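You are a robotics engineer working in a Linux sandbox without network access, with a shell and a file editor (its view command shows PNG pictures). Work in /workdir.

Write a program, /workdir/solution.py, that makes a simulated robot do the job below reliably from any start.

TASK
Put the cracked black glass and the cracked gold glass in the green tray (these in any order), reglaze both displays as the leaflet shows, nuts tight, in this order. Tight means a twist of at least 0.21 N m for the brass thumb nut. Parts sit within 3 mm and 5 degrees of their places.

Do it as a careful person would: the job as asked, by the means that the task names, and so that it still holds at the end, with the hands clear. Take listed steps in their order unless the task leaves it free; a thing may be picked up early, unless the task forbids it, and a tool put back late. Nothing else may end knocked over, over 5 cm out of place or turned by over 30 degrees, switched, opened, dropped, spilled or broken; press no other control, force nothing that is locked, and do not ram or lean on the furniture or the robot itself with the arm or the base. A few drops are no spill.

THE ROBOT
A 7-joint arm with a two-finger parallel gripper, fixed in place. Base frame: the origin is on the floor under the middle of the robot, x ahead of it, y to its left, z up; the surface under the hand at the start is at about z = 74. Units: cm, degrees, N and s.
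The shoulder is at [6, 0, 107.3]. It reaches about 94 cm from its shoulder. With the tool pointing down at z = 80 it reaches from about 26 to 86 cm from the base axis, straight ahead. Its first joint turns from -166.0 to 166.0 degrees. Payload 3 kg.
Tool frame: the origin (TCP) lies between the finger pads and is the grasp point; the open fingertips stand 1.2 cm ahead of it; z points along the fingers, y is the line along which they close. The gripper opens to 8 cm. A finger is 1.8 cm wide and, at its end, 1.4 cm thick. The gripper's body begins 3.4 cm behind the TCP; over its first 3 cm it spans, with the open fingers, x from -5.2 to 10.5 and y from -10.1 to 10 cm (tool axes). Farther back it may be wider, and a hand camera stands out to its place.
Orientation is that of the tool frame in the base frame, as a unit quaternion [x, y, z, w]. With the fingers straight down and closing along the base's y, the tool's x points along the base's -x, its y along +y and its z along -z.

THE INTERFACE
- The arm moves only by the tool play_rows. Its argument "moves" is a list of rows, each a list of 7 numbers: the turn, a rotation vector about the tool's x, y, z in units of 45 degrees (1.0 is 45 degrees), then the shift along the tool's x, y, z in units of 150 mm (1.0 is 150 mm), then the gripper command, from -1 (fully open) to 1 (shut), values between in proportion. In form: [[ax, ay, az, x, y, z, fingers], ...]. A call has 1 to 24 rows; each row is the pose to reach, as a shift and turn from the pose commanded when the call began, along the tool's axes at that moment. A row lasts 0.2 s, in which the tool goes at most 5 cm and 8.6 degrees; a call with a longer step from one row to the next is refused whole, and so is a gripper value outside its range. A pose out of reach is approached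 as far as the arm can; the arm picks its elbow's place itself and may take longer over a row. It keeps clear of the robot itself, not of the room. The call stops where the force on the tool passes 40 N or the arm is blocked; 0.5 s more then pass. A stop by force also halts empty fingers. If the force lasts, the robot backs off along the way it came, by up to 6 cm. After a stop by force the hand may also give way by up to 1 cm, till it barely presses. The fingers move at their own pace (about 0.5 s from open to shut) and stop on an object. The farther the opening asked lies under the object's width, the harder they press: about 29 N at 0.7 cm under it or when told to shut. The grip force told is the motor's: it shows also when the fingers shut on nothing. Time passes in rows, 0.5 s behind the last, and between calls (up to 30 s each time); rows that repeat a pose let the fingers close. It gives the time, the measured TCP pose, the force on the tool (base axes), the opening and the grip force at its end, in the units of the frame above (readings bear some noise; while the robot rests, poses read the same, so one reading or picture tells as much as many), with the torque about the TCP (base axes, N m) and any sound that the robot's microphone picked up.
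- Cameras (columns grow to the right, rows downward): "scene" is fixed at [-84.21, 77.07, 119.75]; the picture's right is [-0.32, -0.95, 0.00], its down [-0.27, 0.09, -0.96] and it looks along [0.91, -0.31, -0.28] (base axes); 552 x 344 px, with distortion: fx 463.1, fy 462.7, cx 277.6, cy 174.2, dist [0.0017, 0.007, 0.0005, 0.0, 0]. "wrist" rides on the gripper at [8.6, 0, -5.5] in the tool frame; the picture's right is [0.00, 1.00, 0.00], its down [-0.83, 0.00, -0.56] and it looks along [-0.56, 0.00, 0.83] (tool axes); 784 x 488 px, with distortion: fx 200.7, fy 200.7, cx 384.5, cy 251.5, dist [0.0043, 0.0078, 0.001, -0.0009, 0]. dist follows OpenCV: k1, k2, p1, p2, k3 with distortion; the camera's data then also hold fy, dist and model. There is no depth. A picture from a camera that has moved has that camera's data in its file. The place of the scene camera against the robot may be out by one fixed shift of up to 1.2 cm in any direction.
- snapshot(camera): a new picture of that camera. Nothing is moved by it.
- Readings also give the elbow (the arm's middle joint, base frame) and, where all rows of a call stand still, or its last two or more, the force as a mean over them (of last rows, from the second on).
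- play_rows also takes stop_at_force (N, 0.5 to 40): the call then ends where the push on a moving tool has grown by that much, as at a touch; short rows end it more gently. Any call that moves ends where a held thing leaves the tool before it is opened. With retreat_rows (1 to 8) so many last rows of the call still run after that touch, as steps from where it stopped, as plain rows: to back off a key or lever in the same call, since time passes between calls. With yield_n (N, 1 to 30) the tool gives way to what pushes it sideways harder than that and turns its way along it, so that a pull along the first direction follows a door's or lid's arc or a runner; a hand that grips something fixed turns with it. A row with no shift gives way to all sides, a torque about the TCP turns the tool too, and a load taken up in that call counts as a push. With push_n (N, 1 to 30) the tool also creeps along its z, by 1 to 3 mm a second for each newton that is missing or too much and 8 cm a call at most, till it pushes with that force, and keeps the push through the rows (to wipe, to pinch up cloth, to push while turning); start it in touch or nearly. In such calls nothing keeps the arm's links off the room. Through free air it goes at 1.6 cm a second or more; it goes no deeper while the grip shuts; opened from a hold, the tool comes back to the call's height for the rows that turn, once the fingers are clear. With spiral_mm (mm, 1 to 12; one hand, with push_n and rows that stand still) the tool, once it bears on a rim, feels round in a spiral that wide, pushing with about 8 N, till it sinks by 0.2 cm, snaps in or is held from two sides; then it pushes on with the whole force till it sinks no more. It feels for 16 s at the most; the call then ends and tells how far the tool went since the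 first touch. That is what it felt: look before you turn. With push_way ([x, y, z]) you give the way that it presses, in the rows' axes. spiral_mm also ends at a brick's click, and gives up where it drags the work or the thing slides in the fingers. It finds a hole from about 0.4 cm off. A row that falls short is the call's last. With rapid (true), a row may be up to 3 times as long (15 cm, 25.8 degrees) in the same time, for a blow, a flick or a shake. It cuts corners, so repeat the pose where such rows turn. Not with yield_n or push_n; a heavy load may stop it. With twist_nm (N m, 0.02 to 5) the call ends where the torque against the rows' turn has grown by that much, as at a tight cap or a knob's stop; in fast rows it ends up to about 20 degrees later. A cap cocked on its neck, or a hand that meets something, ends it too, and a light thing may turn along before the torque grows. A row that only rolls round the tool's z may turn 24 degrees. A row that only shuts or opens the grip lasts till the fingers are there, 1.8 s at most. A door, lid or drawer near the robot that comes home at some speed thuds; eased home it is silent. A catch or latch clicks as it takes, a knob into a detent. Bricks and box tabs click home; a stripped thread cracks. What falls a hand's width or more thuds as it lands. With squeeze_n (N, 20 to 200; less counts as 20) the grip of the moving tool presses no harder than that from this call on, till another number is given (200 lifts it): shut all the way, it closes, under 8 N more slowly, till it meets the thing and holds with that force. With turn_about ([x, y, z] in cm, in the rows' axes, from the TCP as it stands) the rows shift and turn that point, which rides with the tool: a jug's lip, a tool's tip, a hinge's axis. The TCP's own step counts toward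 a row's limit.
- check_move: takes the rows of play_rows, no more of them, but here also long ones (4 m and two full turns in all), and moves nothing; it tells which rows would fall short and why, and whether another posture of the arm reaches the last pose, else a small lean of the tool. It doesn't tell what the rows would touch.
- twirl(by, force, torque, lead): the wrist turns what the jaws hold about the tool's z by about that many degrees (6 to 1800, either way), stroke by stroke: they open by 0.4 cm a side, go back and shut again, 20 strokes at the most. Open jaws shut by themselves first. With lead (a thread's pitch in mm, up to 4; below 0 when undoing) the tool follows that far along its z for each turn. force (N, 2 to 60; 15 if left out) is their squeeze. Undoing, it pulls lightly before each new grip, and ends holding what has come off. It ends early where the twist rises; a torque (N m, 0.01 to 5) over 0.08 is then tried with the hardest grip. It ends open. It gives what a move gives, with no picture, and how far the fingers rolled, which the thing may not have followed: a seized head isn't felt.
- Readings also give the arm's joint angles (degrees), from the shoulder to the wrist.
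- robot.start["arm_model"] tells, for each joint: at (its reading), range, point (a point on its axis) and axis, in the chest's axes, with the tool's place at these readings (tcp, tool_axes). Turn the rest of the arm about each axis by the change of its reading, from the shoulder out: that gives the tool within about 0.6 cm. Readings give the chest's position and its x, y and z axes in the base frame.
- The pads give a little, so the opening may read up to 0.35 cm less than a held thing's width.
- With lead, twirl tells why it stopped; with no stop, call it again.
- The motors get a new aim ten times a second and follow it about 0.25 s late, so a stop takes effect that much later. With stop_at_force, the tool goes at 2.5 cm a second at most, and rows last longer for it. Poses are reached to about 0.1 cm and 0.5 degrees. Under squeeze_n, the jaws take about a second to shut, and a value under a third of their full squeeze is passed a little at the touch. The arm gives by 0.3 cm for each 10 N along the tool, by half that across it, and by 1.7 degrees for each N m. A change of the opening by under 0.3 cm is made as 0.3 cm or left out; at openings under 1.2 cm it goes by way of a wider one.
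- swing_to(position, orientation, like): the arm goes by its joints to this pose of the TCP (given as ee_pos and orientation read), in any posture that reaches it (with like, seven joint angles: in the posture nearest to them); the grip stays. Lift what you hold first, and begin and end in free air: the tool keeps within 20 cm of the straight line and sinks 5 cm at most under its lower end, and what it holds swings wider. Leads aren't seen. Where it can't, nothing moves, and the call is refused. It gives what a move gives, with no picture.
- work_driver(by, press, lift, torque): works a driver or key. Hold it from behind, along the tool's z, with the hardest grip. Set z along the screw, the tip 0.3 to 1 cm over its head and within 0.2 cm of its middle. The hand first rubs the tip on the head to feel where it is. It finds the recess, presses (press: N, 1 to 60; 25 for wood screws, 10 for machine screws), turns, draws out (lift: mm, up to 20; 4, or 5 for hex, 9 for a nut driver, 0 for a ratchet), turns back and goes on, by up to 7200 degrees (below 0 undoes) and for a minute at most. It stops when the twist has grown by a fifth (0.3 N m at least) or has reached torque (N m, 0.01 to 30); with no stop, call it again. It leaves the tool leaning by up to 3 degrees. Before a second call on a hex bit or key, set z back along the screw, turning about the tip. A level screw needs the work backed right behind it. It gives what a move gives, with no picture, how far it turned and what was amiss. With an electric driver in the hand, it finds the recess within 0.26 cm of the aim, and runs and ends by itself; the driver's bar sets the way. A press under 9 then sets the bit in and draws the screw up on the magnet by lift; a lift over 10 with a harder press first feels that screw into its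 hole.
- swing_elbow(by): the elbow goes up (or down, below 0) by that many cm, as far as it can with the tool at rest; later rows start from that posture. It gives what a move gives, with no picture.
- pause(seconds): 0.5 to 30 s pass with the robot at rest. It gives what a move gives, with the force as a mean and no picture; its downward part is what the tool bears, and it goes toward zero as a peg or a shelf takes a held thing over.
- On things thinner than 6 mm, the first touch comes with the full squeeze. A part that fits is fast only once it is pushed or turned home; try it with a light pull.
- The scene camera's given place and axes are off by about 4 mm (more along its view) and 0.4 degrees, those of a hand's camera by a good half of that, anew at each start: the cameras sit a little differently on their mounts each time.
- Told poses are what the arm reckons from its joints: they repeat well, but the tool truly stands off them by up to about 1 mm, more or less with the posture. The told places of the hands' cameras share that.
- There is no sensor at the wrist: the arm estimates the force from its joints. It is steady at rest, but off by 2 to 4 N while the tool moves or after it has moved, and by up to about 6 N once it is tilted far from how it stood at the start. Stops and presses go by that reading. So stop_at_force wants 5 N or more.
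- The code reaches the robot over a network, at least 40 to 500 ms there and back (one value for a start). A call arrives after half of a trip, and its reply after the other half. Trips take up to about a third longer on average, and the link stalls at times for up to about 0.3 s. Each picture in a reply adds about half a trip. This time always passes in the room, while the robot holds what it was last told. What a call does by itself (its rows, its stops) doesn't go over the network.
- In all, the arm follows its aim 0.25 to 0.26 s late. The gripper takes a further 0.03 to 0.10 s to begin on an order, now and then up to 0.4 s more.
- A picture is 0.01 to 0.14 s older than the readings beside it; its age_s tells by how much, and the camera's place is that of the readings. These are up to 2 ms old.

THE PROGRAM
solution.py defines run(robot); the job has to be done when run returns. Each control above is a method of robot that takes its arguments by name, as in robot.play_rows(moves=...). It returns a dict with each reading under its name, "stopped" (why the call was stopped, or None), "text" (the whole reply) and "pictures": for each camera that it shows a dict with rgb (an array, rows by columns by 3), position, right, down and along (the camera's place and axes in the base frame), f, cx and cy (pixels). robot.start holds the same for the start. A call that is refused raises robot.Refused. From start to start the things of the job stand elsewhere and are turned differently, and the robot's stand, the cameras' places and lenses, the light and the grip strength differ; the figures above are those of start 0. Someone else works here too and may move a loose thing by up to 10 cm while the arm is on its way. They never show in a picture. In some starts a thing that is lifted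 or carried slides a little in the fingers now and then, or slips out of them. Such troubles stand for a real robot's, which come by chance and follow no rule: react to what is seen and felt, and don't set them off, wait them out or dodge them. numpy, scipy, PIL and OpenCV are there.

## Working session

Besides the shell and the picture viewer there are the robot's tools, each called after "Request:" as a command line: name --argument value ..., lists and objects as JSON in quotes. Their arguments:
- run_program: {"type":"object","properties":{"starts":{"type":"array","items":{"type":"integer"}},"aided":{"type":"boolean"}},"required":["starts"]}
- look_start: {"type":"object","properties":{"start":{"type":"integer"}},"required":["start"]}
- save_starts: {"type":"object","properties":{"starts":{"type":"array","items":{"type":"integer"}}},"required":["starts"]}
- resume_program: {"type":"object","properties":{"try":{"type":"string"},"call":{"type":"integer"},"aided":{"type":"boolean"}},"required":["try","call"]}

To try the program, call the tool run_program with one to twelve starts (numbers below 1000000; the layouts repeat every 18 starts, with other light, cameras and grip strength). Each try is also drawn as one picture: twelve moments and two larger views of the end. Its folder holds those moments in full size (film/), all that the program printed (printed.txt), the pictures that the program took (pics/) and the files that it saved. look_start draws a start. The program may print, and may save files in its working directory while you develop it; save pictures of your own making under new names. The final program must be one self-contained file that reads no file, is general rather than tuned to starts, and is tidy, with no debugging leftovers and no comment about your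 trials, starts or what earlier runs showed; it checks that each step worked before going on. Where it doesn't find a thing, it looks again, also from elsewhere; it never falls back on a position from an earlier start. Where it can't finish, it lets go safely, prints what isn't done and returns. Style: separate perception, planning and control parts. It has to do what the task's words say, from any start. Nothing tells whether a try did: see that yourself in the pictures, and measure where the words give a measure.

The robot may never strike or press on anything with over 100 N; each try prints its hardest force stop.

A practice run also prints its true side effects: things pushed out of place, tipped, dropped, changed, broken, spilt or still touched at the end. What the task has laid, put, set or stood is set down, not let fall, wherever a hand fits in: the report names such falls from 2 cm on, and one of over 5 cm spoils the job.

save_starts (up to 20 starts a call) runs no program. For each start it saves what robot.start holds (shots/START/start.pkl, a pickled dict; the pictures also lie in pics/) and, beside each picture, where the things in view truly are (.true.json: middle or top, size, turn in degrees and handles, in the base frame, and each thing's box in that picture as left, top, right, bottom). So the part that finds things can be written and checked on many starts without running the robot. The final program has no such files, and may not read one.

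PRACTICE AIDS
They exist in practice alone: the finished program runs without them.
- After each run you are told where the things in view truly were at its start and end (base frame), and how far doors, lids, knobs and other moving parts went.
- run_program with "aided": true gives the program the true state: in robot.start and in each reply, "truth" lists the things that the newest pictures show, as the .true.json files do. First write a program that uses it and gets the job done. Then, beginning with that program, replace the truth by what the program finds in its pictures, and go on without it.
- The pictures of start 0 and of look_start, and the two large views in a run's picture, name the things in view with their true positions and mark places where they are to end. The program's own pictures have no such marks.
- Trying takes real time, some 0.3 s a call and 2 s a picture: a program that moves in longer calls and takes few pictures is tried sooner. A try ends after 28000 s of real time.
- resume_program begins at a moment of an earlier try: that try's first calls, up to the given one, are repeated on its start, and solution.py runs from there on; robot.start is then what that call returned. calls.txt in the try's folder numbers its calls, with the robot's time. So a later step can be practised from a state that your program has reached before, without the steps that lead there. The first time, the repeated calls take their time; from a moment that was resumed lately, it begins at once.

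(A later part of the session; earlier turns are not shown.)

View /workdir/runs/002_start9/pics/000_wrist.png

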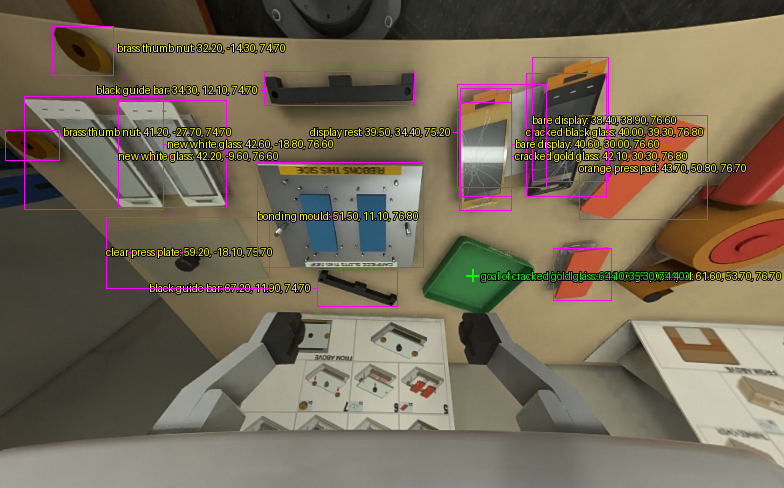

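```bash
cd /workdir && python3 -c "
from PIL import Image
ims=[Image.open(f'shots/{s}/pics/000_scene.png') for s in range(18)]
M=Image.new('RGB',(552*3,344*6))
for i in range(18): M.paste(ims[i],((i%3)*552,(i//3)*344))
M.save(f'/tmp/m0.png')
"; cat shots/9/pics/000_wrist.true.json | python3 -c "
import json,sys
for t in json.load(sys.stdin)['things']: print(t)"; grep -ho '"name": "[^"]*"' shots/*/pics/*.true.json | sort | uniq -c; cat shots/*/pics/000_wrist.json | grep -o '"model": "[a-z]*"' | sort | uniq -c
```

```text
{'name': 'cracked black glass', 'centre': [40.0, 39.3, 76.8], 'size': [5.8, 12.2, 0.2], 'yaw': -76.0, 'tilt': 0, 'foot_top_z': [76.7, 76.9], 'box': [526, 73, 606, 196]}
{'name': 'scrap', 'top': [64.1, 35.3, 74.4], 'size': [15.4, 14.4], 'yaw': -112.0}
{'name': 'cracked gold glass', 'centre': [42.1, 30.3, 76.8], 'size': [5.8, 12.2, 0.2], 'yaw': -76.0, 'tilt': 0, 'foot_top_z': [76.7, 76.9], 'box': [459, 102, 511, 210]}
{'name': 'bare display', 'centre': [38.4, 38.9, 76.6], 'size': [5.4, 11.2, 0.2], 'yaw': -76.0, 'tilt': 0, 'foot_top_z': [76.5, 76.7], 'box': [532, 57, 608, 181]}
{'name': 'new white glass', 'centre': [42.2, -9.6, 76.6], 'size': [5.8, 12.2, 0.2], 'yaw': -88.0, 'tilt': 0, 'foot_top_z': [76.5, 76.7], 'box': [118, 100, 226, 207]}
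{'name': 'orange press pad', 'centre': [43.7, 50.8, 76.7], 'size': [5.6, 11.8, 0.4], 'yaw': -105.0, 'tilt': 0, 'foot_top_z': [76.5, 76.9], 'box': [579, 115, 707, 219]}
{'name': 'black guide bar', 'centre': [67.2, 11.9, 74.7], 'size': [17.0, 2.4, 1.5], 'yaw': -116.0, 'tilt': 0, 'foot_top_z': [74.0, 75.5], 'box': [317, 269, 397, 306]}
{'name': 'bare display', 'centre': [40.6, 30.0, 76.6], 'size': [5.4, 11.2, 0.2], 'yaw': -76.0, 'tilt': 0, 'foot_top_z': [76.5, 76.7], 'box': [460, 88, 511, 196]}
{'name': 'new white glass', 'centre': [42.6, -18.8, 76.6], 'size': [5.8, 12.2, 0.2], 'yaw': -88.0, 'tilt': 0, 'foot_top_z': [76.5, 76.7], 'box': [24, 96, 163, 209]}
{'name': 'orange press pad', 'centre': [61.6, 53.7, 76.7], 'size': [5.6, 11.8, 0.4], 'yaw': -79.0, 'tilt': 0, 'foot_top_z': [76.5, 76.9], 'box': [553, 248, 611, 300]}
{'name': 'black guide bar', 'centre': [34.3, 12.1, 74.7], 'size': [17.0, 2.4, 1.5], 'yaw': -88.0, 'tilt': 0, 'foot_top_z': [74.0, 75.5], 'box': [264, 71, 414, 105]}
{'name': 'clear press plate', 'centre': [59.2, -18.1, 75.7], 'size': [22.0, 13.2, 3.5], 'yaw': 96.0, 'tilt': 0, 'foot_top_z': [74.0, 77.5], 'box': [106, 217, 269, 288]}
{'name': 'brass thumb nut', 'centre': [41.2, -27.7, 74.7], 'size': [3.0, 3.0, 1.5], 'yaw': 131.0, 'tilt': 0, 'foot_top_z': [74.0, 75.5], 'box': [5, 130, 59, 160]}
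{'name': 'brass thumb nut', 'centre': [32.2, -14.3, 74.7], 'size': [3.0, 3.0, 1.5], 'yaw': 80.0, 'tilt': 0, 'foot_top_z': [74.0, 75.5], 'box': [52, 26, 113, 75]}
{'name': 'bonding mould', 'centre': [51.5, 11.1, 76.8], 'size': [23.0, 18.0, 5.7], 'yaw': -90.0, 'tilt': 0, 'foot_top_z': [74.0, 79.7], 'box': [257, 162, 423, 267]}
{'name': 'display rest', 'centre': [39.5, 34.4, 75.2], 'size': [14.0, 10.0, 2.5], 'yaw': -76.0, 'tilt': 0, 'foot_top_z': [74.0, 76.5], 'box': [457, 84, 546, 187]}
     72 "name": "bare display"
     72 "name": "black guide bar"
     20 "name": "bonding mould"
     70 "name": "brass thumb nut"
     36 "name": "clear press plate"
     36 "name": "cracked black glass"
     36 "name": "cracked gold glass"
     24 "name": "display rest"
      4 "name": "green tray"
     12 "name": "new glass rest"
     72 "name": "new white glass"
     72 "name": "orange press pad"
     10 "name": "press pad rest"
      2 "name": "red tape gun"
     36 "name": "scrap"
     18 "model": "radial"
```

View /tmp/m0.png

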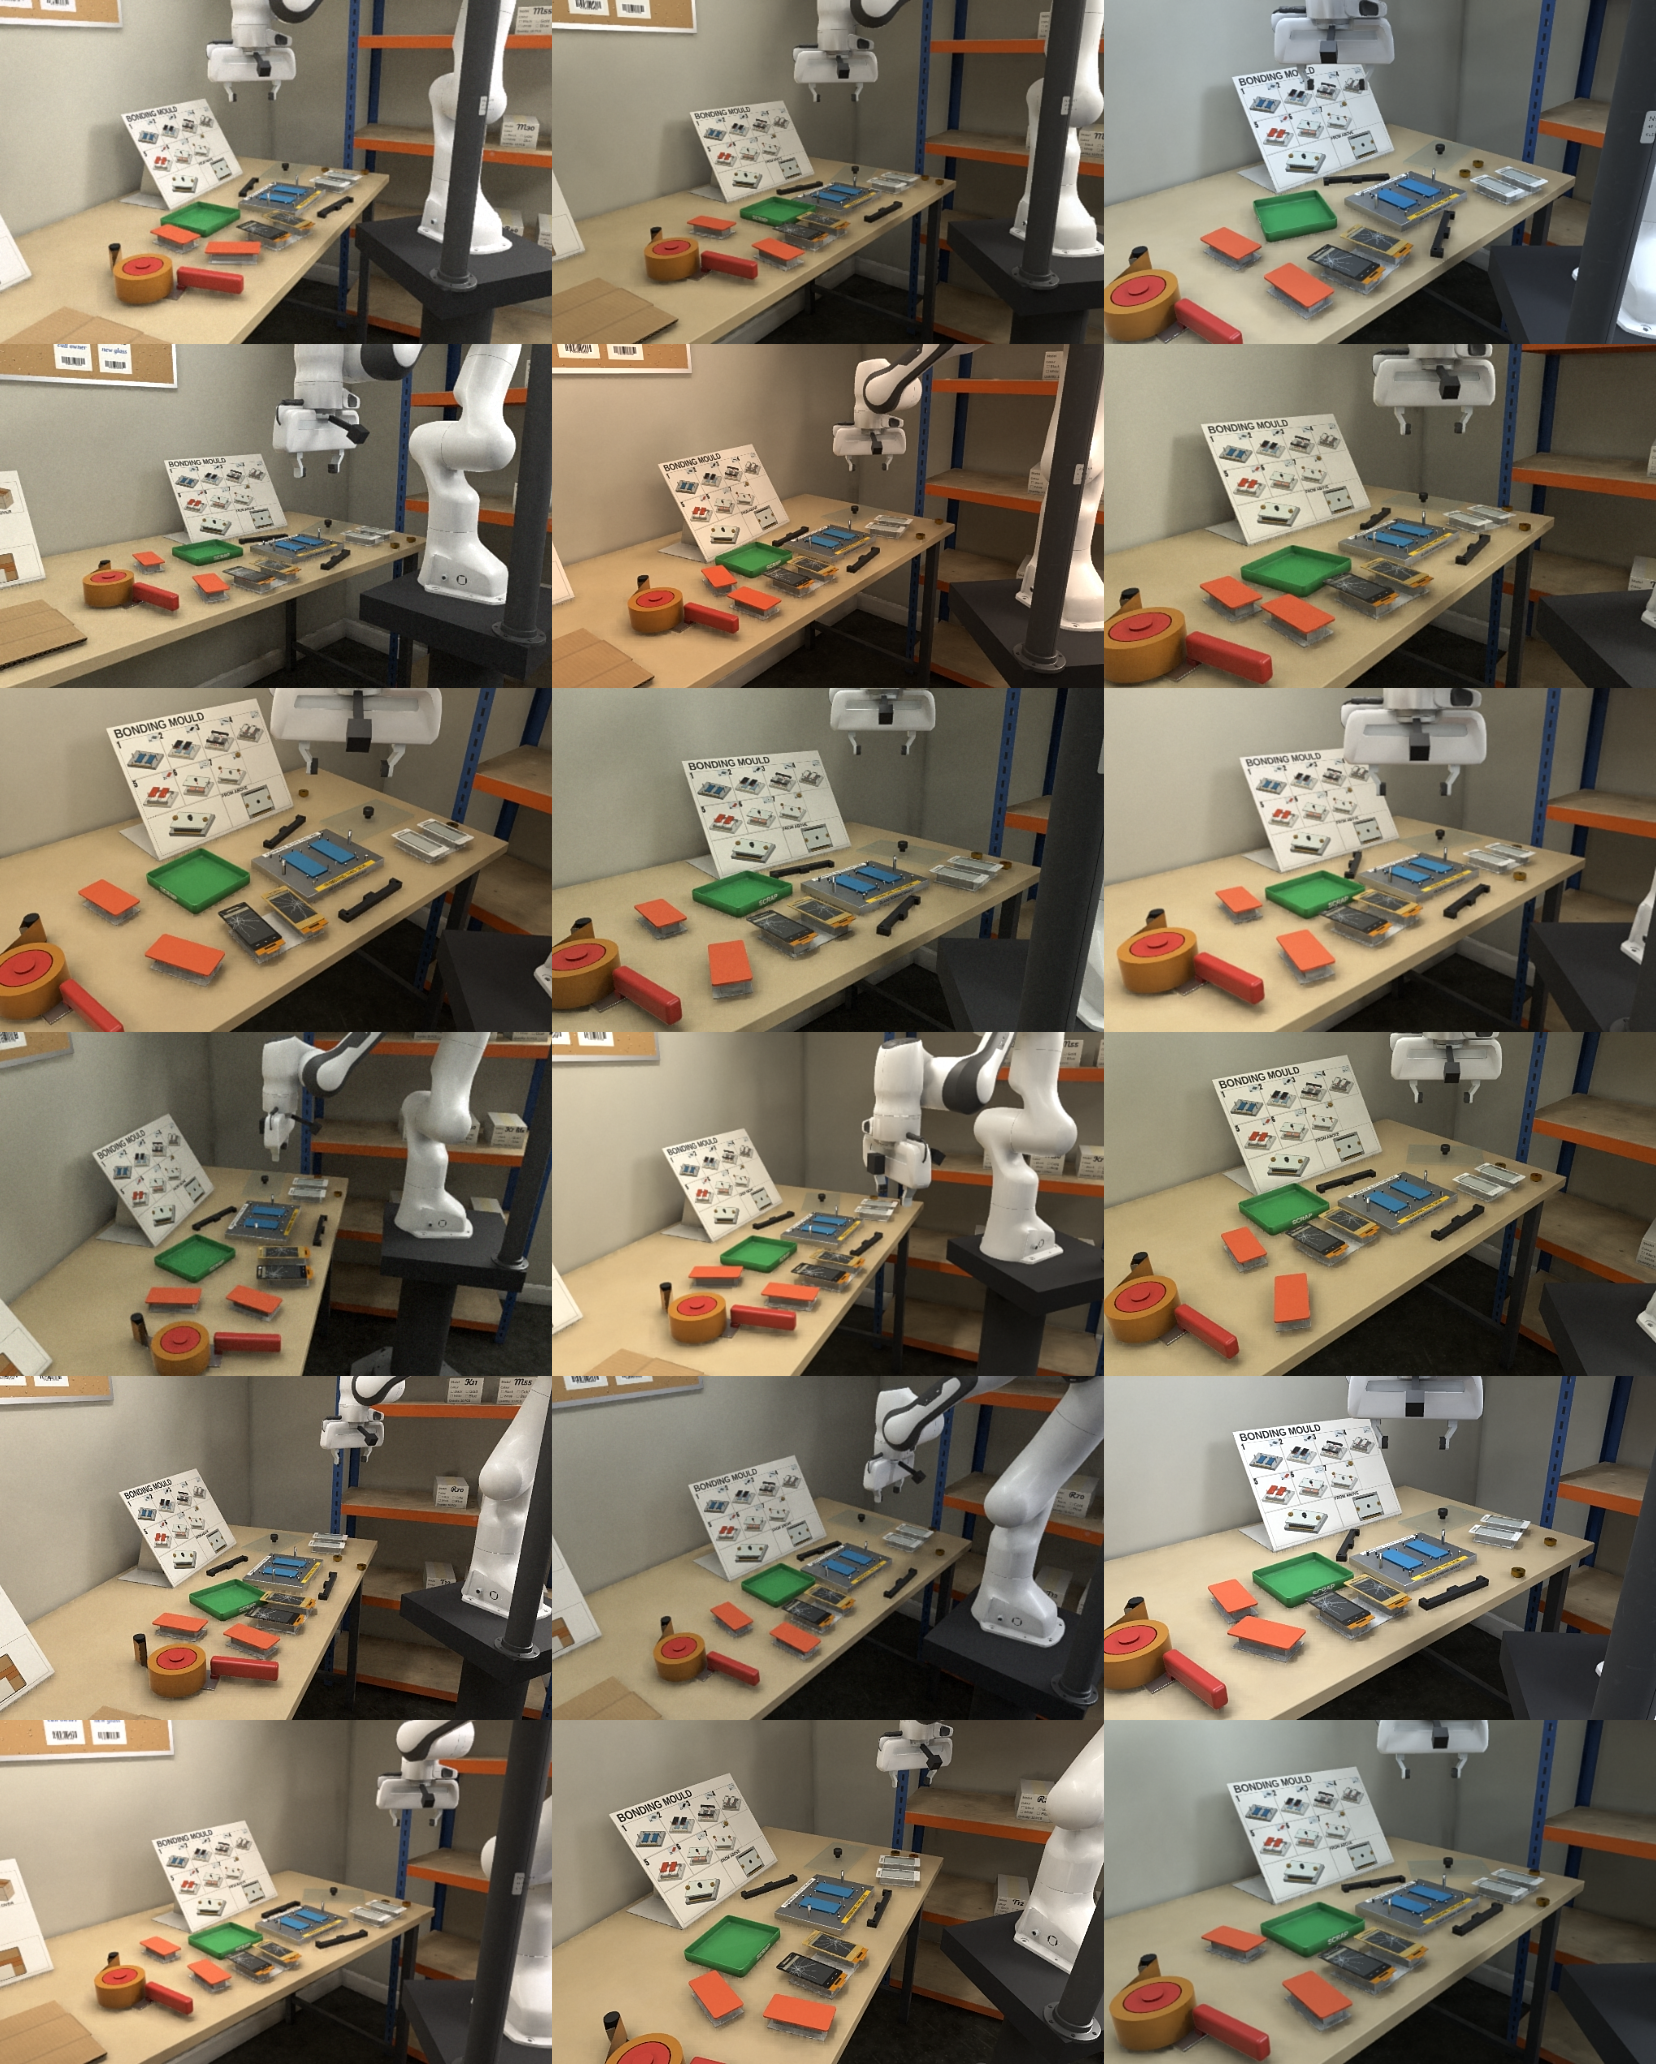

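```bash
cd /workdir && for s in 0 1 2 3 4 9 13 16; do cat shots/$s/pics/000_wrist.json; echo; done; cat runs/002_start9/pics/000_wrist.json; echo; for s in 0 1 2 3 4 9 13 16; do cat shots/$s/pics/000_scene.json; echo; done; ls -R runs
```

```text
{"position": [11.38, 48.05, 113.6], "right": [-0.0, 1.0, -0.0001], "down": [0.8265, 0.0001, 0.5629], "along": [0.5629, -0.0, -0.8265], "f": 200.7, "cx": 384.5, "cy": 251.5, "fy": 200.7, "dist": [0.0043, 0.0078, 0.001, -0.0009, 0], "model": "radial", "age_s": 0.025}
{"position": [10.3, 51.93, 113.3], "right": [-0.0005, 1.0, -0.0], "down": [0.8275, 0.0005, 0.5614], "along": [0.5614, 0.0003, -0.8275], "f": 200.7, "cx": 384.5, "cy": 251.5, "fy": 200.7, "dist": [0.0043, 0.0078, 0.001, -0.0009, 0], "model": "radial", "age_s": 0.051}
{"position": [10.03, 50.9, 111.21], "right": [0.002, 1.0, -0.001], "down": [0.8273, -0.0011, 0.5618], "along": [0.5617, -0.002, -0.8273], "f": 200.7, "cx": 384.5, "cy": 251.5, "fy": 200.7, "dist": [0.0043, 0.0078, 0.001, -0.0009, 0], "model": "radial", "age_s": 0.034}
{"position": [5.98, 38.53, 109.63], "right": [0.0008, 1.0, 0.0001], "down": [0.8273, -0.0008, 0.5617], "along": [0.5617, -0.0004, -0.8273], "f": 200.7, "cx": 384.5, "cy": 251.5, "fy": 200.7, "dist": [0.0043, 0.0078, 0.001, -0.0009, 0], "model": "radial", "age_s": 0.028}
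{"position": [32.75, 37.78, 104.7], "right": [-0.0012, 1.0, -0.0013], "down": [0.827, 0.0017, 0.5621], "along": [0.5621, -0.0003, -0.827], "f": 200.7, "cx": 384.5, "cy": 251.5, "fy": 200.7, "dist": [0.0043, 0.0078, 0.001, -0.0009, 0], "model": "radial", "age_s": 0.049}
{"position": [36.85, 17.19, 105.74], "right": [-0.0008, 1.0, -0.0001], "down": [0.8265, 0.0007, 0.5631], "along": [0.5631, 0.0003, -0.8265], "f": 200.7, "cx": 384.5, "cy": 251.5, "fy": 200.7, "dist": [0.0043, 0.0078, 0.001, -0.0009, 0], "model": "radial", "age_s": 0.028}
{"position": [34.16, -0.96, 104.18], "right": [0.0012, 1.0, 0.0015], "down": [0.8265, -0.0018, 0.5629], "along": [0.5629, 0.0005, -0.8265], "f": 200.7, "cx": 384.5, "cy": 251.5, "fy": 200.7, "dist": [0.0043, 0.0078, 0.001, -0.0009, 0], "model": "radial", "age_s": 0.034}
{"position": [35.64, 17.3, 107.41], "right": [-0.0013, 1.0, 0.0004], "down": [0.8272, 0.0009, 0.5619], "along": [0.5619, 0.001, -0.8272], "f": 200.7, "cx": 384.5, "cy": 251.5, "fy": 200.7, "dist": [0.0043, 0.0078, 0.001, -0.0009, 0], "model": "radial", "age_s": 0.031}
{"position": [36.85, 17.19, 105.74], "right": [-0.0008, 1.0, -0.0001], "down": [0.8265, 0.0007, 0.5631], "along": [0.5631, 0.0003, -0.8265], "f": 200.7, "cx": 384.5, "cy": 251.5, "fy": 200.7, "dist": [0.0043, 0.0078, 0.001, -0.0009, 0], "model": "radial", "age_s": 0.028}
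{"position": [-84.21, 77.07, 119.75], "right": [-0.3207, -0.9472, 0.0], "down": [-0.267, 0.0904, -0.9595], "along": [0.9088, -0.3077, -0.2819], "f": 463.1, "cx": 277.6, "cy": 174.2, "fy": 462.7, "dist": [0.0017, 0.007, 0.0005, 0.0, 0], "model": "radial", "age_s": 0.016}
{"position": [-93.37, 72.39, 118.67], "right": [-0.1554, -0.9879, 0.0], "down": [-0.264, 0.0415, -0.9636], "along": [0.9519, -0.1497, -0.2672], "f": 463.1, "cx": 277.6, "cy": 174.2, "fy": 462.7, "dist": [0.0017, 0.007, 0.0005, 0.0, 0], "model": "radial", "age_s": 0.037}
{"position": [-61.26, 43.21, 121.56], "right": [0.0056, -1.0, 0.0], "down": [-0.3869, -0.0022, -0.9221], "along": [0.9221, 0.0051, -0.3869], "f": 463.1, "cx": 277.6, "cy": 174.2, "fy": 462.7, "dist": [0.0017, 0.007, 0.0005, 0.0, 0], "model": "radial", "age_s": 0.032}
{"position": [-43.95, 103.67, 112.44], "right": [-0.6815, -0.7319, 0.0], "down": [-0.1516, 0.1411, -0.9783], "along": [0.716, -0.6667, -0.2071], "f": 463.1, "cx": 277.6, "cy": 174.2, "fy": 462.7, "dist": [0.0017, 0.007, 0.0005, 0.0, 0], "model": "radial", "age_s": 0.089}
{"position": [-84.46, 64.98, 124.45], "right": [-0.1249, -0.9922, 0.0], "down": [-0.2993, 0.0377, -0.9534], "along": [0.9459, -0.1191, -0.3016], "f": 463.1, "cx": 277.6, "cy": 174.2, "fy": 462.7, "dist": [0.0017, 0.007, 0.0005, 0.0, 0], "model": "radial", "age_s": 0.079}
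{"position": [19.55, 131.47, 139.31], "right": [-0.9738, -0.2274, 0.0], "down": [-0.099, 0.4239, -0.9003], "along": [0.2047, -0.8767, -0.4353], "f": 463.1, "cx": 277.6, "cy": 174.2, "fy": 462.7, "dist": [0.0017, 0.007, 0.0005, 0.0, 0], "model": "radial", "age_s": 0.035}
{"position": [-24.3, 105.41, 143.46], "right": [-0.7721, -0.6356, 0.0], "down": [-0.2887, 0.3508, -0.8908], "along": [0.5662, -0.6878, -0.4543], "f": 463.1, "cx": 277.6, "cy": 174.2, "fy": 462.7, "dist": [0.0017, 0.007, 0.0005, 0.0, 0], "model": "radial", "age_s": 0.042}
{"position": [-50.49, 74.37, 128.97], "right": [-0.337, -0.9415, 0.0], "down": [-0.4744, 0.1698, -0.8638], "along": [0.8133, -0.2911, -0.5038], "f": 406.1, "cx": 277.6, "cy": 174.2, "fy": 405.8, "dist": [0.0017, 0.007, 0.0005, 0.0, 0], "model": "radial", "age_s": 0.025}
runs:
002_start9

runs/002_start9:
pics

runs/002_start9/pics:
000_scene.json
000_scene.png
000_wrist.json
000_wrist.png
```

```bash
mkdir -p /workdir/dev && cd /workdir && cat > dev/base0.py <<'E'
import numpy as np, pickle, json
from scipy.spatial.transform import Rotation as Rot
def down(yaw, pitch=0.0):
    return Rot.from_euler('z', yaw, degrees=True) * Rot.from_euler('y', -pitch, degrees=True) * Rot.from_quat([0,1,0,0])
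class Arm:
    def __init__(s, robot):
        s.r=robot; s.last=robot.start
        s.p=np.array(s.last['ee_pos'],float); s.R=Rot.from_quat(s.last['orientation']); s.g=-1.0
    def sync(s):
        s.p=np.array(s.last['ee_pos'],float); s.R=Rot.from_quat(s.last['orientation'])
    def go(s,p=None,R=None,g=None,step=4.5,ang=8.0,hold=0,**kw):
        p=s.p if p is None else np.array(p,float); R=s.R if R is None else R
        if g is not None: s.g=g
        rv=(s.R.inv()*R).as_rotvec()
        n=max(1,int(np.ceil(max(np.linalg.norm(p-s.p)/step,np.degrees(np.linalg.norm(rv))/ang))))
        poses=[(s.p+(p-s.p)*k/n, s.R*Rot.from_rotvec(rv*k/n)) for k in range(1,n+1)]+[(p,R)]*hold
        while poses:
            ch,poses=poses[:20],poses[20:]
            rows=[list(np.degrees((s.R.inv()*Rk).as_rotvec())/45)+list(s.R.inv().apply(pk-s.p)/15)+[s.g] for pk,Rk in ch]
            s.last=s.r.play_rows(moves=[[float(v) for v in r] for r in rows],**kw)
            s.p,s.R=ch[-1]
            if s.last['stopped']:
                print('STOP',s.last['stopped']); s.sync(); break
        return s.last
def truth(rep,name): return [t for t in rep.get('truth',[]) if t['name']==name]
E
cat dev/base0.py > solution.py; cat >> solution.py <<'E'
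def run(robot):
    a=Arm(robot)
    print(robot.start.keys()); print(robot.start.get('truth'))
    r=a.go([55,20,103],down(0,25))
    print(r.keys()); print(r['text']); print(r['pictures'].keys())
    for y in (10,22,34):
        r=a.go([66,y,100],down(0,25)); print(r['text'])
    r=robot.snapshot(camera='wrist'); print(r.keys(), r['text'])
    r=robot.pause(seconds=0.5); print(r.keys(), r['text'])
    print([m for m in dir(robot) if not m.startswith('_')])
E
```

```text
(no output)
```

Request:
run_program --starts '[9]' --aided true

```text
start 9: the program ran to its end; ended at 7 s after 6 calls; force stops 0; side effects: none; picture: runs/003_start9/film.png
truly, at the start (base frame, cm): cracked black glass middle [40.0, 39.3, 76.8], turned -76.0 degrees; scrap top [64.1, 35.3, 74.4], turned -112.0 degrees; cracked gold glass middle [42.1, 30.3, 76.8], turned -76.0 degrees; bare display middle [38.4, 38.9, 76.6], turned -76.0 degrees; new white glass middle [42.2, -9.6, 76.6], turned -88.0 degrees; orange press pad middle [43.7, 50.8, 76.7], turned -105.0 degrees; black guide bar middle [67.2, 11.9, 74.7], turned -116.0 degrees; bare display middle [40.6, 30.0, 76.6], turned -76.0 degrees; new white glass middle [42.6, -18.8, 76.6], turned -88.0 degrees; orange press pad middle [61.6, 53.7, 76.7], turned -79.0 degrees; black guide bar middle [34.3, 12.1, 74.7], turned -88.0 degrees; clear press plate middle [59.2, -18.1, 75.7], turned 96.0 degrees; brass thumb nut middle [41.2, -27.7, 74.7], turned 131.0 degrees; brass thumb nut middle [32.2, -14.3, 74.7], turned 80.0 degrees; bonding mould middle [51.5, 11.1, 76.8], turned -90.0 degrees; display rest middle [39.5, 34.4, 75.2], turned -76.0 degrees
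truly, at the end (base frame, cm): cracked black glass middle [40.0, 39.3, 76.8], turned -76.0 degrees; scrap top [64.1, 35.3, 74.4], turned -112.0 degrees; cracked gold glass middle [42.1, 30.3, 76.8], turned -76.0 degrees; bare display middle [38.4, 38.9, 76.6], turned -76.0 degrees; new white glass middle [42.2, -9.6, 76.6], turned -88.0 degrees; orange press pad middle [43.7, 50.8, 76.7], turned -105.0 degrees; black guide bar middle [67.2, 11.9, 74.7], turned -116.0 degrees; bare display middle [40.6, 30.0, 76.6], turned -76.0 degrees; new white glass middle [42.6, -18.8, 76.6], turned -88.0 degrees; orange press pad middle [61.6, 53.7, 76.7], turned -79.0 degrees; black guide bar middle [34.3, 12.1, 74.7], turned -88.0 degrees; clear press plate middle [59.2, -18.1, 75.7], turned 96.0 degrees; brass thumb nut middle [41.2, -27.7, 74.7], turned 131.0 degrees; brass thumb nut middle [32.2, -14.3, 74.7], turned 80.0 degrees; green tray middle [64.1, 35.3, 75.2], turned -112.0 degrees; press pad rest middle [61.6, 53.7, 75.2], turned -79.0 degrees
out the tool's z of", 'chest position', 'chest axes', 'truth', 'pictures'])
t: 1.4
ee_pos: [54.96, 20.07, 103.04]
orientation: [0.0, 0.976, -0.002, 0.216]
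wrist_force: [-2.2, -1.4, 3.2]
ft_torque: [0.1, -0.2, -0.01]
grip_width: 8.02
gripper_force: 0.0
joint angles: [17.0, -8.1, 5.6, 142.0, -21.5, 24.5, 40.7]
elbow: [9.31, 1.81, 139.69]
joints allow a turn about the tool's z of: [80.0, -250.0]
chest position: [-0.0, -0.01, 107.31]
chest axes: [[1.0, 0.0, 0.0], [0.0, 1.0, 0.0], [0.0, 0.0, 1.0]]
dict_keys([])
t: 2.9
ee_pos: [66.1, 10.03, 99.99]
orientation: [0.0, 0.977, 0.0, 0.215]
wrist_force: [-2.5, -0.6, 3.1]
ft_torque: [-0.06, -0.08, 0.01]
grip_width: 8.02
gripper_force: 0.1
joint angles: [10.1, 7.2, -0.9, 129.6, -11.5, 19.1, 19.3]
elbow: [17.97, 2.01, 137.6]
joints allow a turn about the tool's z of: [100.0, -260.0]
chest position: [-0.0, 0.0, 107.31]
chest axes: [[1.0, -0.0001, 0.0], [0.0001, 1.0, -0.0001], [0.0, 0.0001, 1.0]]
t: 4.2
ee_pos: [65.98, 22.0, 100.01]
orientation: [0.001, 0.976, -0.003, 0.216]
wrist_force: [-1.6, -1.3, 2.3]
ft_torque: [0.04, 0.08, -0.02]
grip_width: 8.02
gripper_force: 0.1
joint angles: [19.9, 11.8, 0.4, 122.0, -21.8, 24.3, 38.7]
elbow: [19.69, 5.01, 136.49]
joints allow a turn about the tool's z of: [130.0, -260.0]
chest position: [-0.0, -0.01, 107.31]
chest axes: [[1.0, 0.0, 0.0], [0.0, 1.0, 0.0], [0.0, 0.0, 1.0]]
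t: 5.4
ee_pos: [66.03, 34.02, 100.02]
orientation: [0.002, 0.976, -0.002, 0.216]
wrist_force: [-1.3, -1.7, 2.3]
ft_torque: [0.06, 0.04, 0.12]
grip_width: 8.02
gripper_force: 0.0
joint angles: [28.8, 20.1, 2.1, 108.8, -25.8, 32.1, 50.5]
elbow: [22.21, 9.2, 134.11]
joints allow a turn about the tool's z of: [120.0, -270.0]
chest position: [-0.0, -0.02, 107.31]
chest axes: [[1.0, 0.0, 0.0], [0.0, 1.0, 0.0001], [0.0, -0.0001, 1.0]]
dict_keys(['stopped', 'text', 'taken', 'truth', 'pictures']) taken
dict_keys(['stopped', 'text', 't', 'ee_pos', 'orientation', 'wrist_force', 'mean force', 'ft_torque', 'grip_width', 'gripper_force', 'joint angles', 'elbow', 'chest position', 'chest axes', 'truth', 'pictures']) t: 6.8
ee_pos: [66.0, 34.03, 100.0]
orientation: [0.001, 0.976, -0.001, 0.216]
wrist_force: [-1.1, -1.3, 2.2]
mean force: [-1.02, -1.26, 2.31]
ft_torque: [-0.02, 0.07, 0.06]
grip_width: 8.02
gripper_force: 0.0
joint angles: [28.7, 20.1, 2.2, 108.9, -25.7, 31.8, 50.3]
elbow: [22.2, 9.22, 134.19]
chest position: [-0.0, -0.01, 107.31]
chest axes: [[1.0, 0.0, 0.0], [0.0, 1.0, 0.0], [0.0, 0.0, 1.0]]
['Refused', 'start']
```

```bash
cd /workdir && cat runs/003_start9/printed.txt | head -c 600; ls -R runs/003_start9; cat runs/003_start9/calls.txt; cat dev/base0.py > solution.py; cat >> solution.py <<'E'
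def run(robot):
    a=Arm(robot)
    r=a.go([55,20,103],down(0,25))
    for y in (5,17,29):
        r=a.go([64,y,100],down(0,30)); 
        r=robot.snapshot(camera='wrist')
    r=robot.snapshot(camera='scene')
E
```

```text
dict_keys(['stopped', 'text', 't', 'ee_pos', 'orientation', 'wrist_force', 'ft_torque', 'grip_width', 'gripper_force', 'joint angles', 'elbow', 'chest position', 'chest axes', 'truth', 'pictures', 'arm_model'])
[{'name': 'cracked black glass', 'centre': [40.0, 39.3, 76.8], 'size': [5.8, 12.2, 0.2], 'yaw': -76.0, 'tilt': 0, 'foot_top_z': [76.7, 76.9]}, {'name': 'scrap', 'top': [64.1, 35.3, 74.4], 'size': [15.4, 14.4], 'yaw': -112.0}, {'name': 'cracked gold glass', 'centre': [42.1, 30.3, 76.8], 'size': [5.8, 12.2, 0.2], 'yaw': -76.0, 'tilt': 0, 'foot_top_z': [76.7, 76.9]}, {'name': 'bare displayruns/003_start9:
calls.txt
film
film.png
pics
printed.txt
solution.py

runs/003_start9/film:
00_0s.png
01_0s.png
02_0s.png
03_5s.png
04_5s.png
05_5s.png
06_5s.png
07_5s.png
08_5s.png
09_7s.png
10_7s.png
11_7s.png

runs/003_start9/pics:
000_scene.json
000_scene.png
000_wrist.json
000_wrist.png
006_wrist.json
006_wrist.png
1 1.4 s play_rows
2 2.9 s play_rows
3 4.2 s play_rows
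4 5.4 s play_rows
5 5.6 s snapshot
6 6.8 s pause
```

Request:
run_program --starts '[9]'

```text
start 9: the program ran to its end; ended at 8 s after 8 calls; force stops 0; side effects: none; picture: runs/004_start9/film.png
truly, at the start (base frame, cm): cracked black glass middle [40.0, 39.3, 76.8], turned -76.0 degrees; scrap top [64.1, 35.3, 74.4], turned -112.0 degrees; cracked gold glass middle [42.1, 30.3, 76.8], turned -76.0 degrees; bare display middle [38.4, 38.9, 76.6], turned -76.0 degrees; new white glass middle [42.2, -9.6, 76.6], turned -88.0 degrees; orange press pad middle [43.7, 50.8, 76.7], turned -105.0 degrees; black guide bar middle [67.2, 11.9, 74.7], turned -116.0 degrees; bare display middle [40.6, 30.0, 76.6], turned -76.0 degrees; new white glass middle [42.6, -18.8, 76.6], turned -88.0 degrees; orange press pad middle [61.6, 53.7, 76.7], turned -79.0 degrees; black guide bar middle [34.3, 12.1, 74.7], turned -88.0 degrees; clear press plate middle [59.2, -18.1, 75.7], turned 96.0 degrees; brass thumb nut middle [41.2, -27.7, 74.7], turned 131.0 degrees; brass thumb nut middle [32.2, -14.3, 74.7], turned 80.0 degrees; bonding mould middle [51.5, 11.1, 76.8], turned -90.0 degrees; display rest middle [39.5, 34.4, 75.2], turned -76.0 degrees
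truly, at the end (base frame, cm): cracked black glass middle [40.0, 39.3, 76.8], turned -76.0 degrees; scrap top [64.1, 35.3, 74.4], turned -112.0 degrees; cracked gold glass middle [42.1, 30.3, 76.8], turned -76.0 degrees; bare display middle [38.4, 38.9, 76.6], turned -76.0 degrees; new white glass middle [42.2, -9.6, 76.6], turned -88.0 degrees; orange press pad middle [43.7, 50.8, 76.7], turned -105.0 degrees; black guide bar middle [67.2, 11.9, 74.7], turned -116.0 degrees; bare display middle [40.6, 30.0, 76.6], turned -76.0 degrees; new white glass middle [42.6, -18.8, 76.6], turned -88.0 degrees; orange press pad middle [61.6, 53.7, 76.7], turned -79.0 degrees; black guide bar middle [34.3, 12.1, 74.7], turned -88.0 degrees; clear press plate middle [59.2, -18.1, 75.7], turned 96.0 degrees; brass thumb nut middle [41.2, -27.7, 74.7], turned 131.0 degrees; brass thumb nut middle [32.2, -14.3, 74.7], turned 80.0 degrees; green tray middle [64.1, 35.3, 75.2], turned -112.0 degrees; bonding mould middle [51.5, 11.1, 76.8], turned -90.0 degrees
```

```bash
cd /workdir && ls runs/004_start9/pics; python3 -c "
from PIL import Image
import glob
fs=sorted(glob.glob('runs/004_start9/pics/*wrist.png'))[1:]
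Image.open(fs[1]).resize((1568,976),Image.LANCZOS).save('/tmp/a.png')
"
```

```text
000_scene.json
000_scene.png
000_wrist.json
000_wrist.png
003_wrist.json
003_wrist.png
006_wrist.json
006_wrist.png
008_wrist.json
008_wrist.png
009_scene.json
009_scene.png
```

View /tmp/a.png

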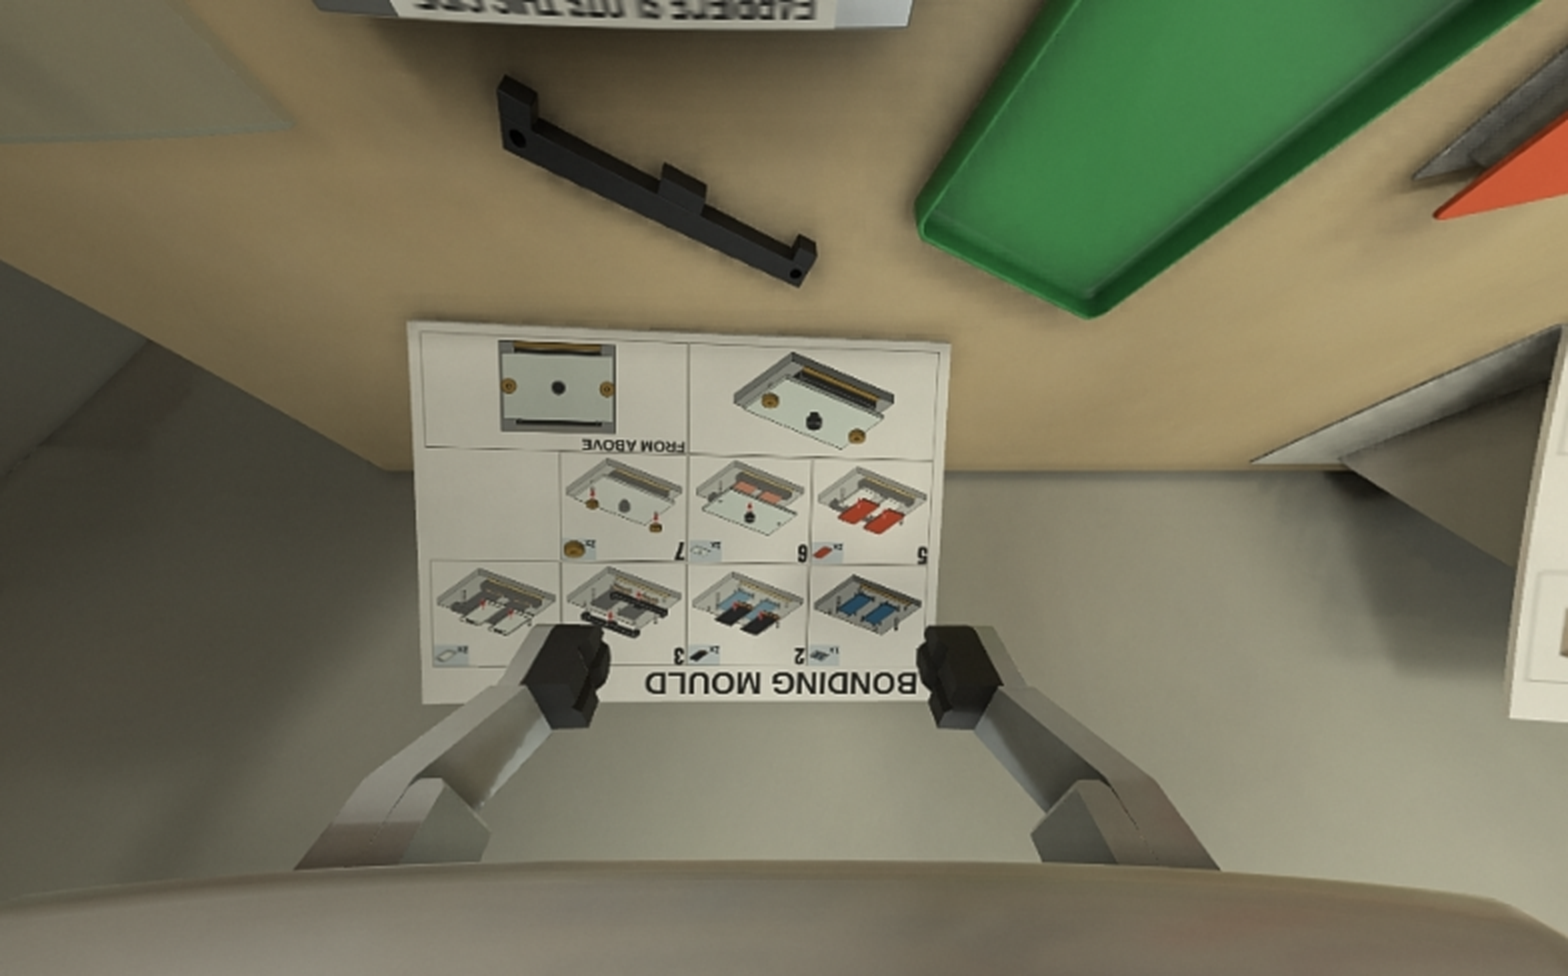

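```bash
cd /workdir && cat > dev/cam0.py <<'E'
import numpy as np, cv2, json
from PIL import Image
def load(path):
    c=json.load(open(path.replace('.png','.json'))); c={k:(np.array(v) if isinstance(v,list) else v) for k,v in c.items()}
    c['rgb']=np.array(Image.open(path).convert('RGB')); return c
def K(c): return np.array([[c['f'],0,c['cx']],[0,c.get('fy',c['f']),c['cy']],[0,0,1.]])
def Rm(c): return np.array([c['right'],c['down'],c['along']])
def rays(c,uv):
    n=cv2.undistortPointsIter(np.array(uv,float).reshape(-1,1,2),K(c),c['dist'],None,None,(3,50,1e-9)).reshape(-1,2)
    d=np.c_[n,np.ones(len(n))]@Rm(c); return d/np.linalg.norm(d,axis=1,keepdims=True)
def onz(c,uv,z):
    d=rays(c,uv); return c['position']+d*((z-c['position'][2])/d[:,2])[:,None]
def proj(c,P):
    q=(np.asarray(P,float)-c['position'])@Rm(c).T
    x=q[...,0]/q[...,2]; y=q[...,1]/q[...,2]; k1,k2,p1,p2,k3=c['dist']; r2=x*x+y*y
    k=1+k1*r2+k2*r2*r2+k3*r2**3
    u=c['f']*(x*k+2*p1*x*y+p2*(r2+2*x*x))+c['cx']; v=c.get('fy',c['f'])*(y*k+p1*(r2+2*y*y)+2*p2*x*y)+c['cy']
    bad=(q[...,2]<0.1)|(r2>6)
    return np.stack([np.where(bad,-100,u),np.where(bad,-100,v)],-1)
def plane(c,o,ex,ey,w,h,res):
    i,j=np.meshgrid(np.arange(int(w*res))/res-w/2,np.arange(int(h*res))/res-h/2)
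    P=np.array(o)+i[...,None]*np.array(ex)+j[...,None]*np.array(ey)
    uv=proj(c,P).astype(np.float32); return cv2.remap(c['rgb'],uv[...,0],uv[...,1],cv2.INTER_CUBIC)
def tri(cs,uvs):
    A=np.zeros((3,3));b=np.zeros(3)
    for c,uv in zip(cs,uvs):
        d=rays(c,[uv])[0]; M=np.eye(3)-np.outer(d,d); A+=M; b+=M@c['position']
    return np.linalg.solve(A,b)
E
cd dev; python3 -c "
from cam0 import *
c=load('../runs/004_start9/pics/006_wrist.png')
B=onz(c,[(204,161),(475,172)],74.2); print(B)
ex=B[1]-B[0]; w=np.linalg.norm(ex); ex/=w
d=rays(c,[(211,352)])[0]; t=(B[0]-c['position'])@ex/(d@ex); print(c['position']+t*d,w)
"
```

```text
[[ 75.99217119 -10.73843345  74.2       ]
 [ 78.13969133  31.93030474  74.2       ]]
[ 91.00033844 -11.49379541 100.65021127] 42.7227464181239
```

```bash
cd /workdir && cat dev/base0.py > solution.py; cat >> solution.py <<'E'
def run(robot):
    a=Arm(robot)
    B0=np.array([75.99,-10.74,74.2]); ex=np.array([2.15,42.67,0]); ex/=np.linalg.norm(ex)
    up=np.array([15.0,-0.755,26.45]); up/=np.linalg.norm(up); n=np.cross(up,ex); print(n)
    R=down(-2.9,60)
    a.go([55,20,103],down(0,25))
    a.go(B0+21*ex+25*up+12*n,R)
    for s,ys in ((30,(37,26.5,16,5.5)),(21.5,(16,26.5,37)),(13,(32,11))):
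        for y in ys:
            a.go(B0+y*ex+s*up+3.2*n,R,hold=1,step=3); robot.snapshot(camera='wrist')
    a.go(B0+21*ex+25*up+15*n,R)
    a.go([55,11,95],down(0))
    def look(p,yaw,z,off=5.0):
        d=np.array([np.cos(np.radians(yaw)),np.sin(np.radians(yaw)),0])
        q=np.array([p[0],p[1],0])+off*d; q[2]=z
        a.go([a.p[0],a.p[1],max(a.p[2],88)]); a.go([q[0],q[1],max(z,88)],down(yaw)); a.go(q,hold=1); robot.snapshot(camera='wrist')
    look((51.5,11.1),0,88); look((51.5,15.6),0,81,8);look((51.5,6.6),0,81,8)
    look((47,15.6),0,81,6); look((56,15.6),0,81,6)
    look((51.5,11.1),90,84,2);look((51.5,11.1),-90,84,2)
    look((34.3,12.1),0,78,6);look((34.3,12.1),0,78,-2); look((34.3,12.1),90,78,0)
    look((40,39.3),14,80,6);look((42,30.3),14,80,6); look((41,35),104,80,-8); look((41,35),14,80,-6)
    look((43.7,50.8),-15,80,6); look((43.7,50.8),-15,80,-6)
    look((42.2,-9.6),2,80,6);look((42.2,-14),2,80,-6)
    look((59.2,-18.1),6,82,6); look((59.2,-25),6,79,6); look((59.2,-18.1),-84,80,0)
    look((32.2,-14.3),0,78,6);look((32.2,-14.3),0,77,-1)
    a.go([40,-14,95])
E
```

```text
(no output)
```

Request:
run_program --starts '[9]' --aided true

```text
start 9: the program ran to its end; ended at 149 s after 116 calls; force stops 0; side effects: none; picture: runs/005_start9/film.png
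truly, at the start (base frame, cm): cracked black glass middle [40.0, 39.3, 76.8], turned -76.0 degrees; scrap top [64.1, 35.3, 74.4], turned -112.0 degrees; cracked gold glass middle [42.1, 30.3, 76.8], turned -76.0 degrees; bare display middle [38.4, 38.9, 76.6], turned -76.0 degrees; new white glass middle [42.2, -9.6, 76.6], turned -88.0 degrees; orange press pad middle [43.7, 50.8, 76.7], turned -105.0 degrees; black guide bar middle [67.2, 11.9, 74.7], turned -116.0 degrees; bare display middle [40.6, 30.0, 76.6], turned -76.0 degrees; new white glass middle [42.6, -18.8, 76.6], turned -88.0 degrees; orange press pad middle [61.6, 53.7, 76.7], turned -79.0 degrees; black guide bar middle [34.3, 12.1, 74.7], turned -88.0 degrees; clear press plate middle [59.2, -18.1, 75.7], turned 96.0 degrees; brass thumb nut middle [41.2, -27.7, 74.7], turned 131.0 degrees; brass thumb nut middle [32.2, -14.3, 74.7], turned 80.0 degrees; bonding mould middle [51.5, 11.1, 76.8], turned -90.0 degrees; display rest middle [39.5, 34.4, 75.2], turned -76.0 degrees
truly, at the end (base frame, cm): cracked black glass middle [40.0, 39.3, 76.8], turned -76.0 degrees; scrap top [64.1, 35.3, 74.4], turned -112.0 degrees; cracked gold glass middle [42.1, 30.3, 76.8], turned -76.0 degrees; bare display middle [38.4, 38.9, 76.6], turned -76.0 degrees; new white glass middle [42.2, -9.6, 76.6], turned -88.0 degrees; orange press pad middle [43.7, 50.8, 76.7], turned -105.0 degrees; black guide bar middle [67.2, 11.9, 74.7], turned -116.0 degrees; bare display middle [40.6, 30.0, 76.6], turned -76.0 degrees; new white glass middle [42.6, -18.8, 76.6], turned -88.0 degrees; orange press pad middle [61.6, 53.7, 76.7], turned -79.0 degrees; black guide bar middle [34.3, 12.1, 74.7], turned -88.0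 degrees; clear press plate middle [59.2, -18.1, 75.7], turned 96.0 degrees; brass thumb nut middle [41.2, -27.7, 74.7], turned 131.0 degrees; brass thumb nut middle [32.2, -14.3, 74.7], turned 80.0 degrees; new glass rest middle [42.4, -14.2, 75.2], turned -88.0 degrees; bonding mould middle [51.5, 11.1, 76.8], turned -90.0 degrees
[-0.86848778  0.04376022  0.49377526]
```

```bash
cd /workdir/dev; python3 -c "
from cam0 import *
import glob
fs=sorted(glob.glob('../runs/005_start9/pics/*wrist.png'))[1:]
print(len(fs),[f[-13:-10] for f in fs])
B0=np.array([75.99,-10.74,74.2]); ex=np.array([2.15,42.67,0]); ex/=np.linalg.norm(ex)
up=np.array([15.0,-0.755,26.45]); up/=np.linalg.norm(up)
cs=[(22.3,37),(22.3,26.5),(22.3,16),(22.3,5.5),(14,16),(14,26.5),(14,37),(5.5,32),(5.5,11)]
ims=[plane(load(f),B0+y*ex+s*up,-ex,-up,12,10,64) for f,(s,y) in zip(fs,cs)]
Image.fromarray(np.vstack([np.hstack(ims[0:2]),np.hstack(ims[2:4])])).save('/tmp/a.png')
Image.fromarray(np.vstack([np.hstack([ims[6],ims[5]]),np.hstack([ims[4],ims[8]])])).save('/tmp/b.png')
"
```

```text
32 ['005', '007', '009', '012', '014', '016', '019', '021', '023', '031', '035', '040', '045', '049', '054', '061', '066', '071', '076', '081', '086', '091', '096', '101', '105', '111', '115', '120', '125', '130', '134', '139']
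```

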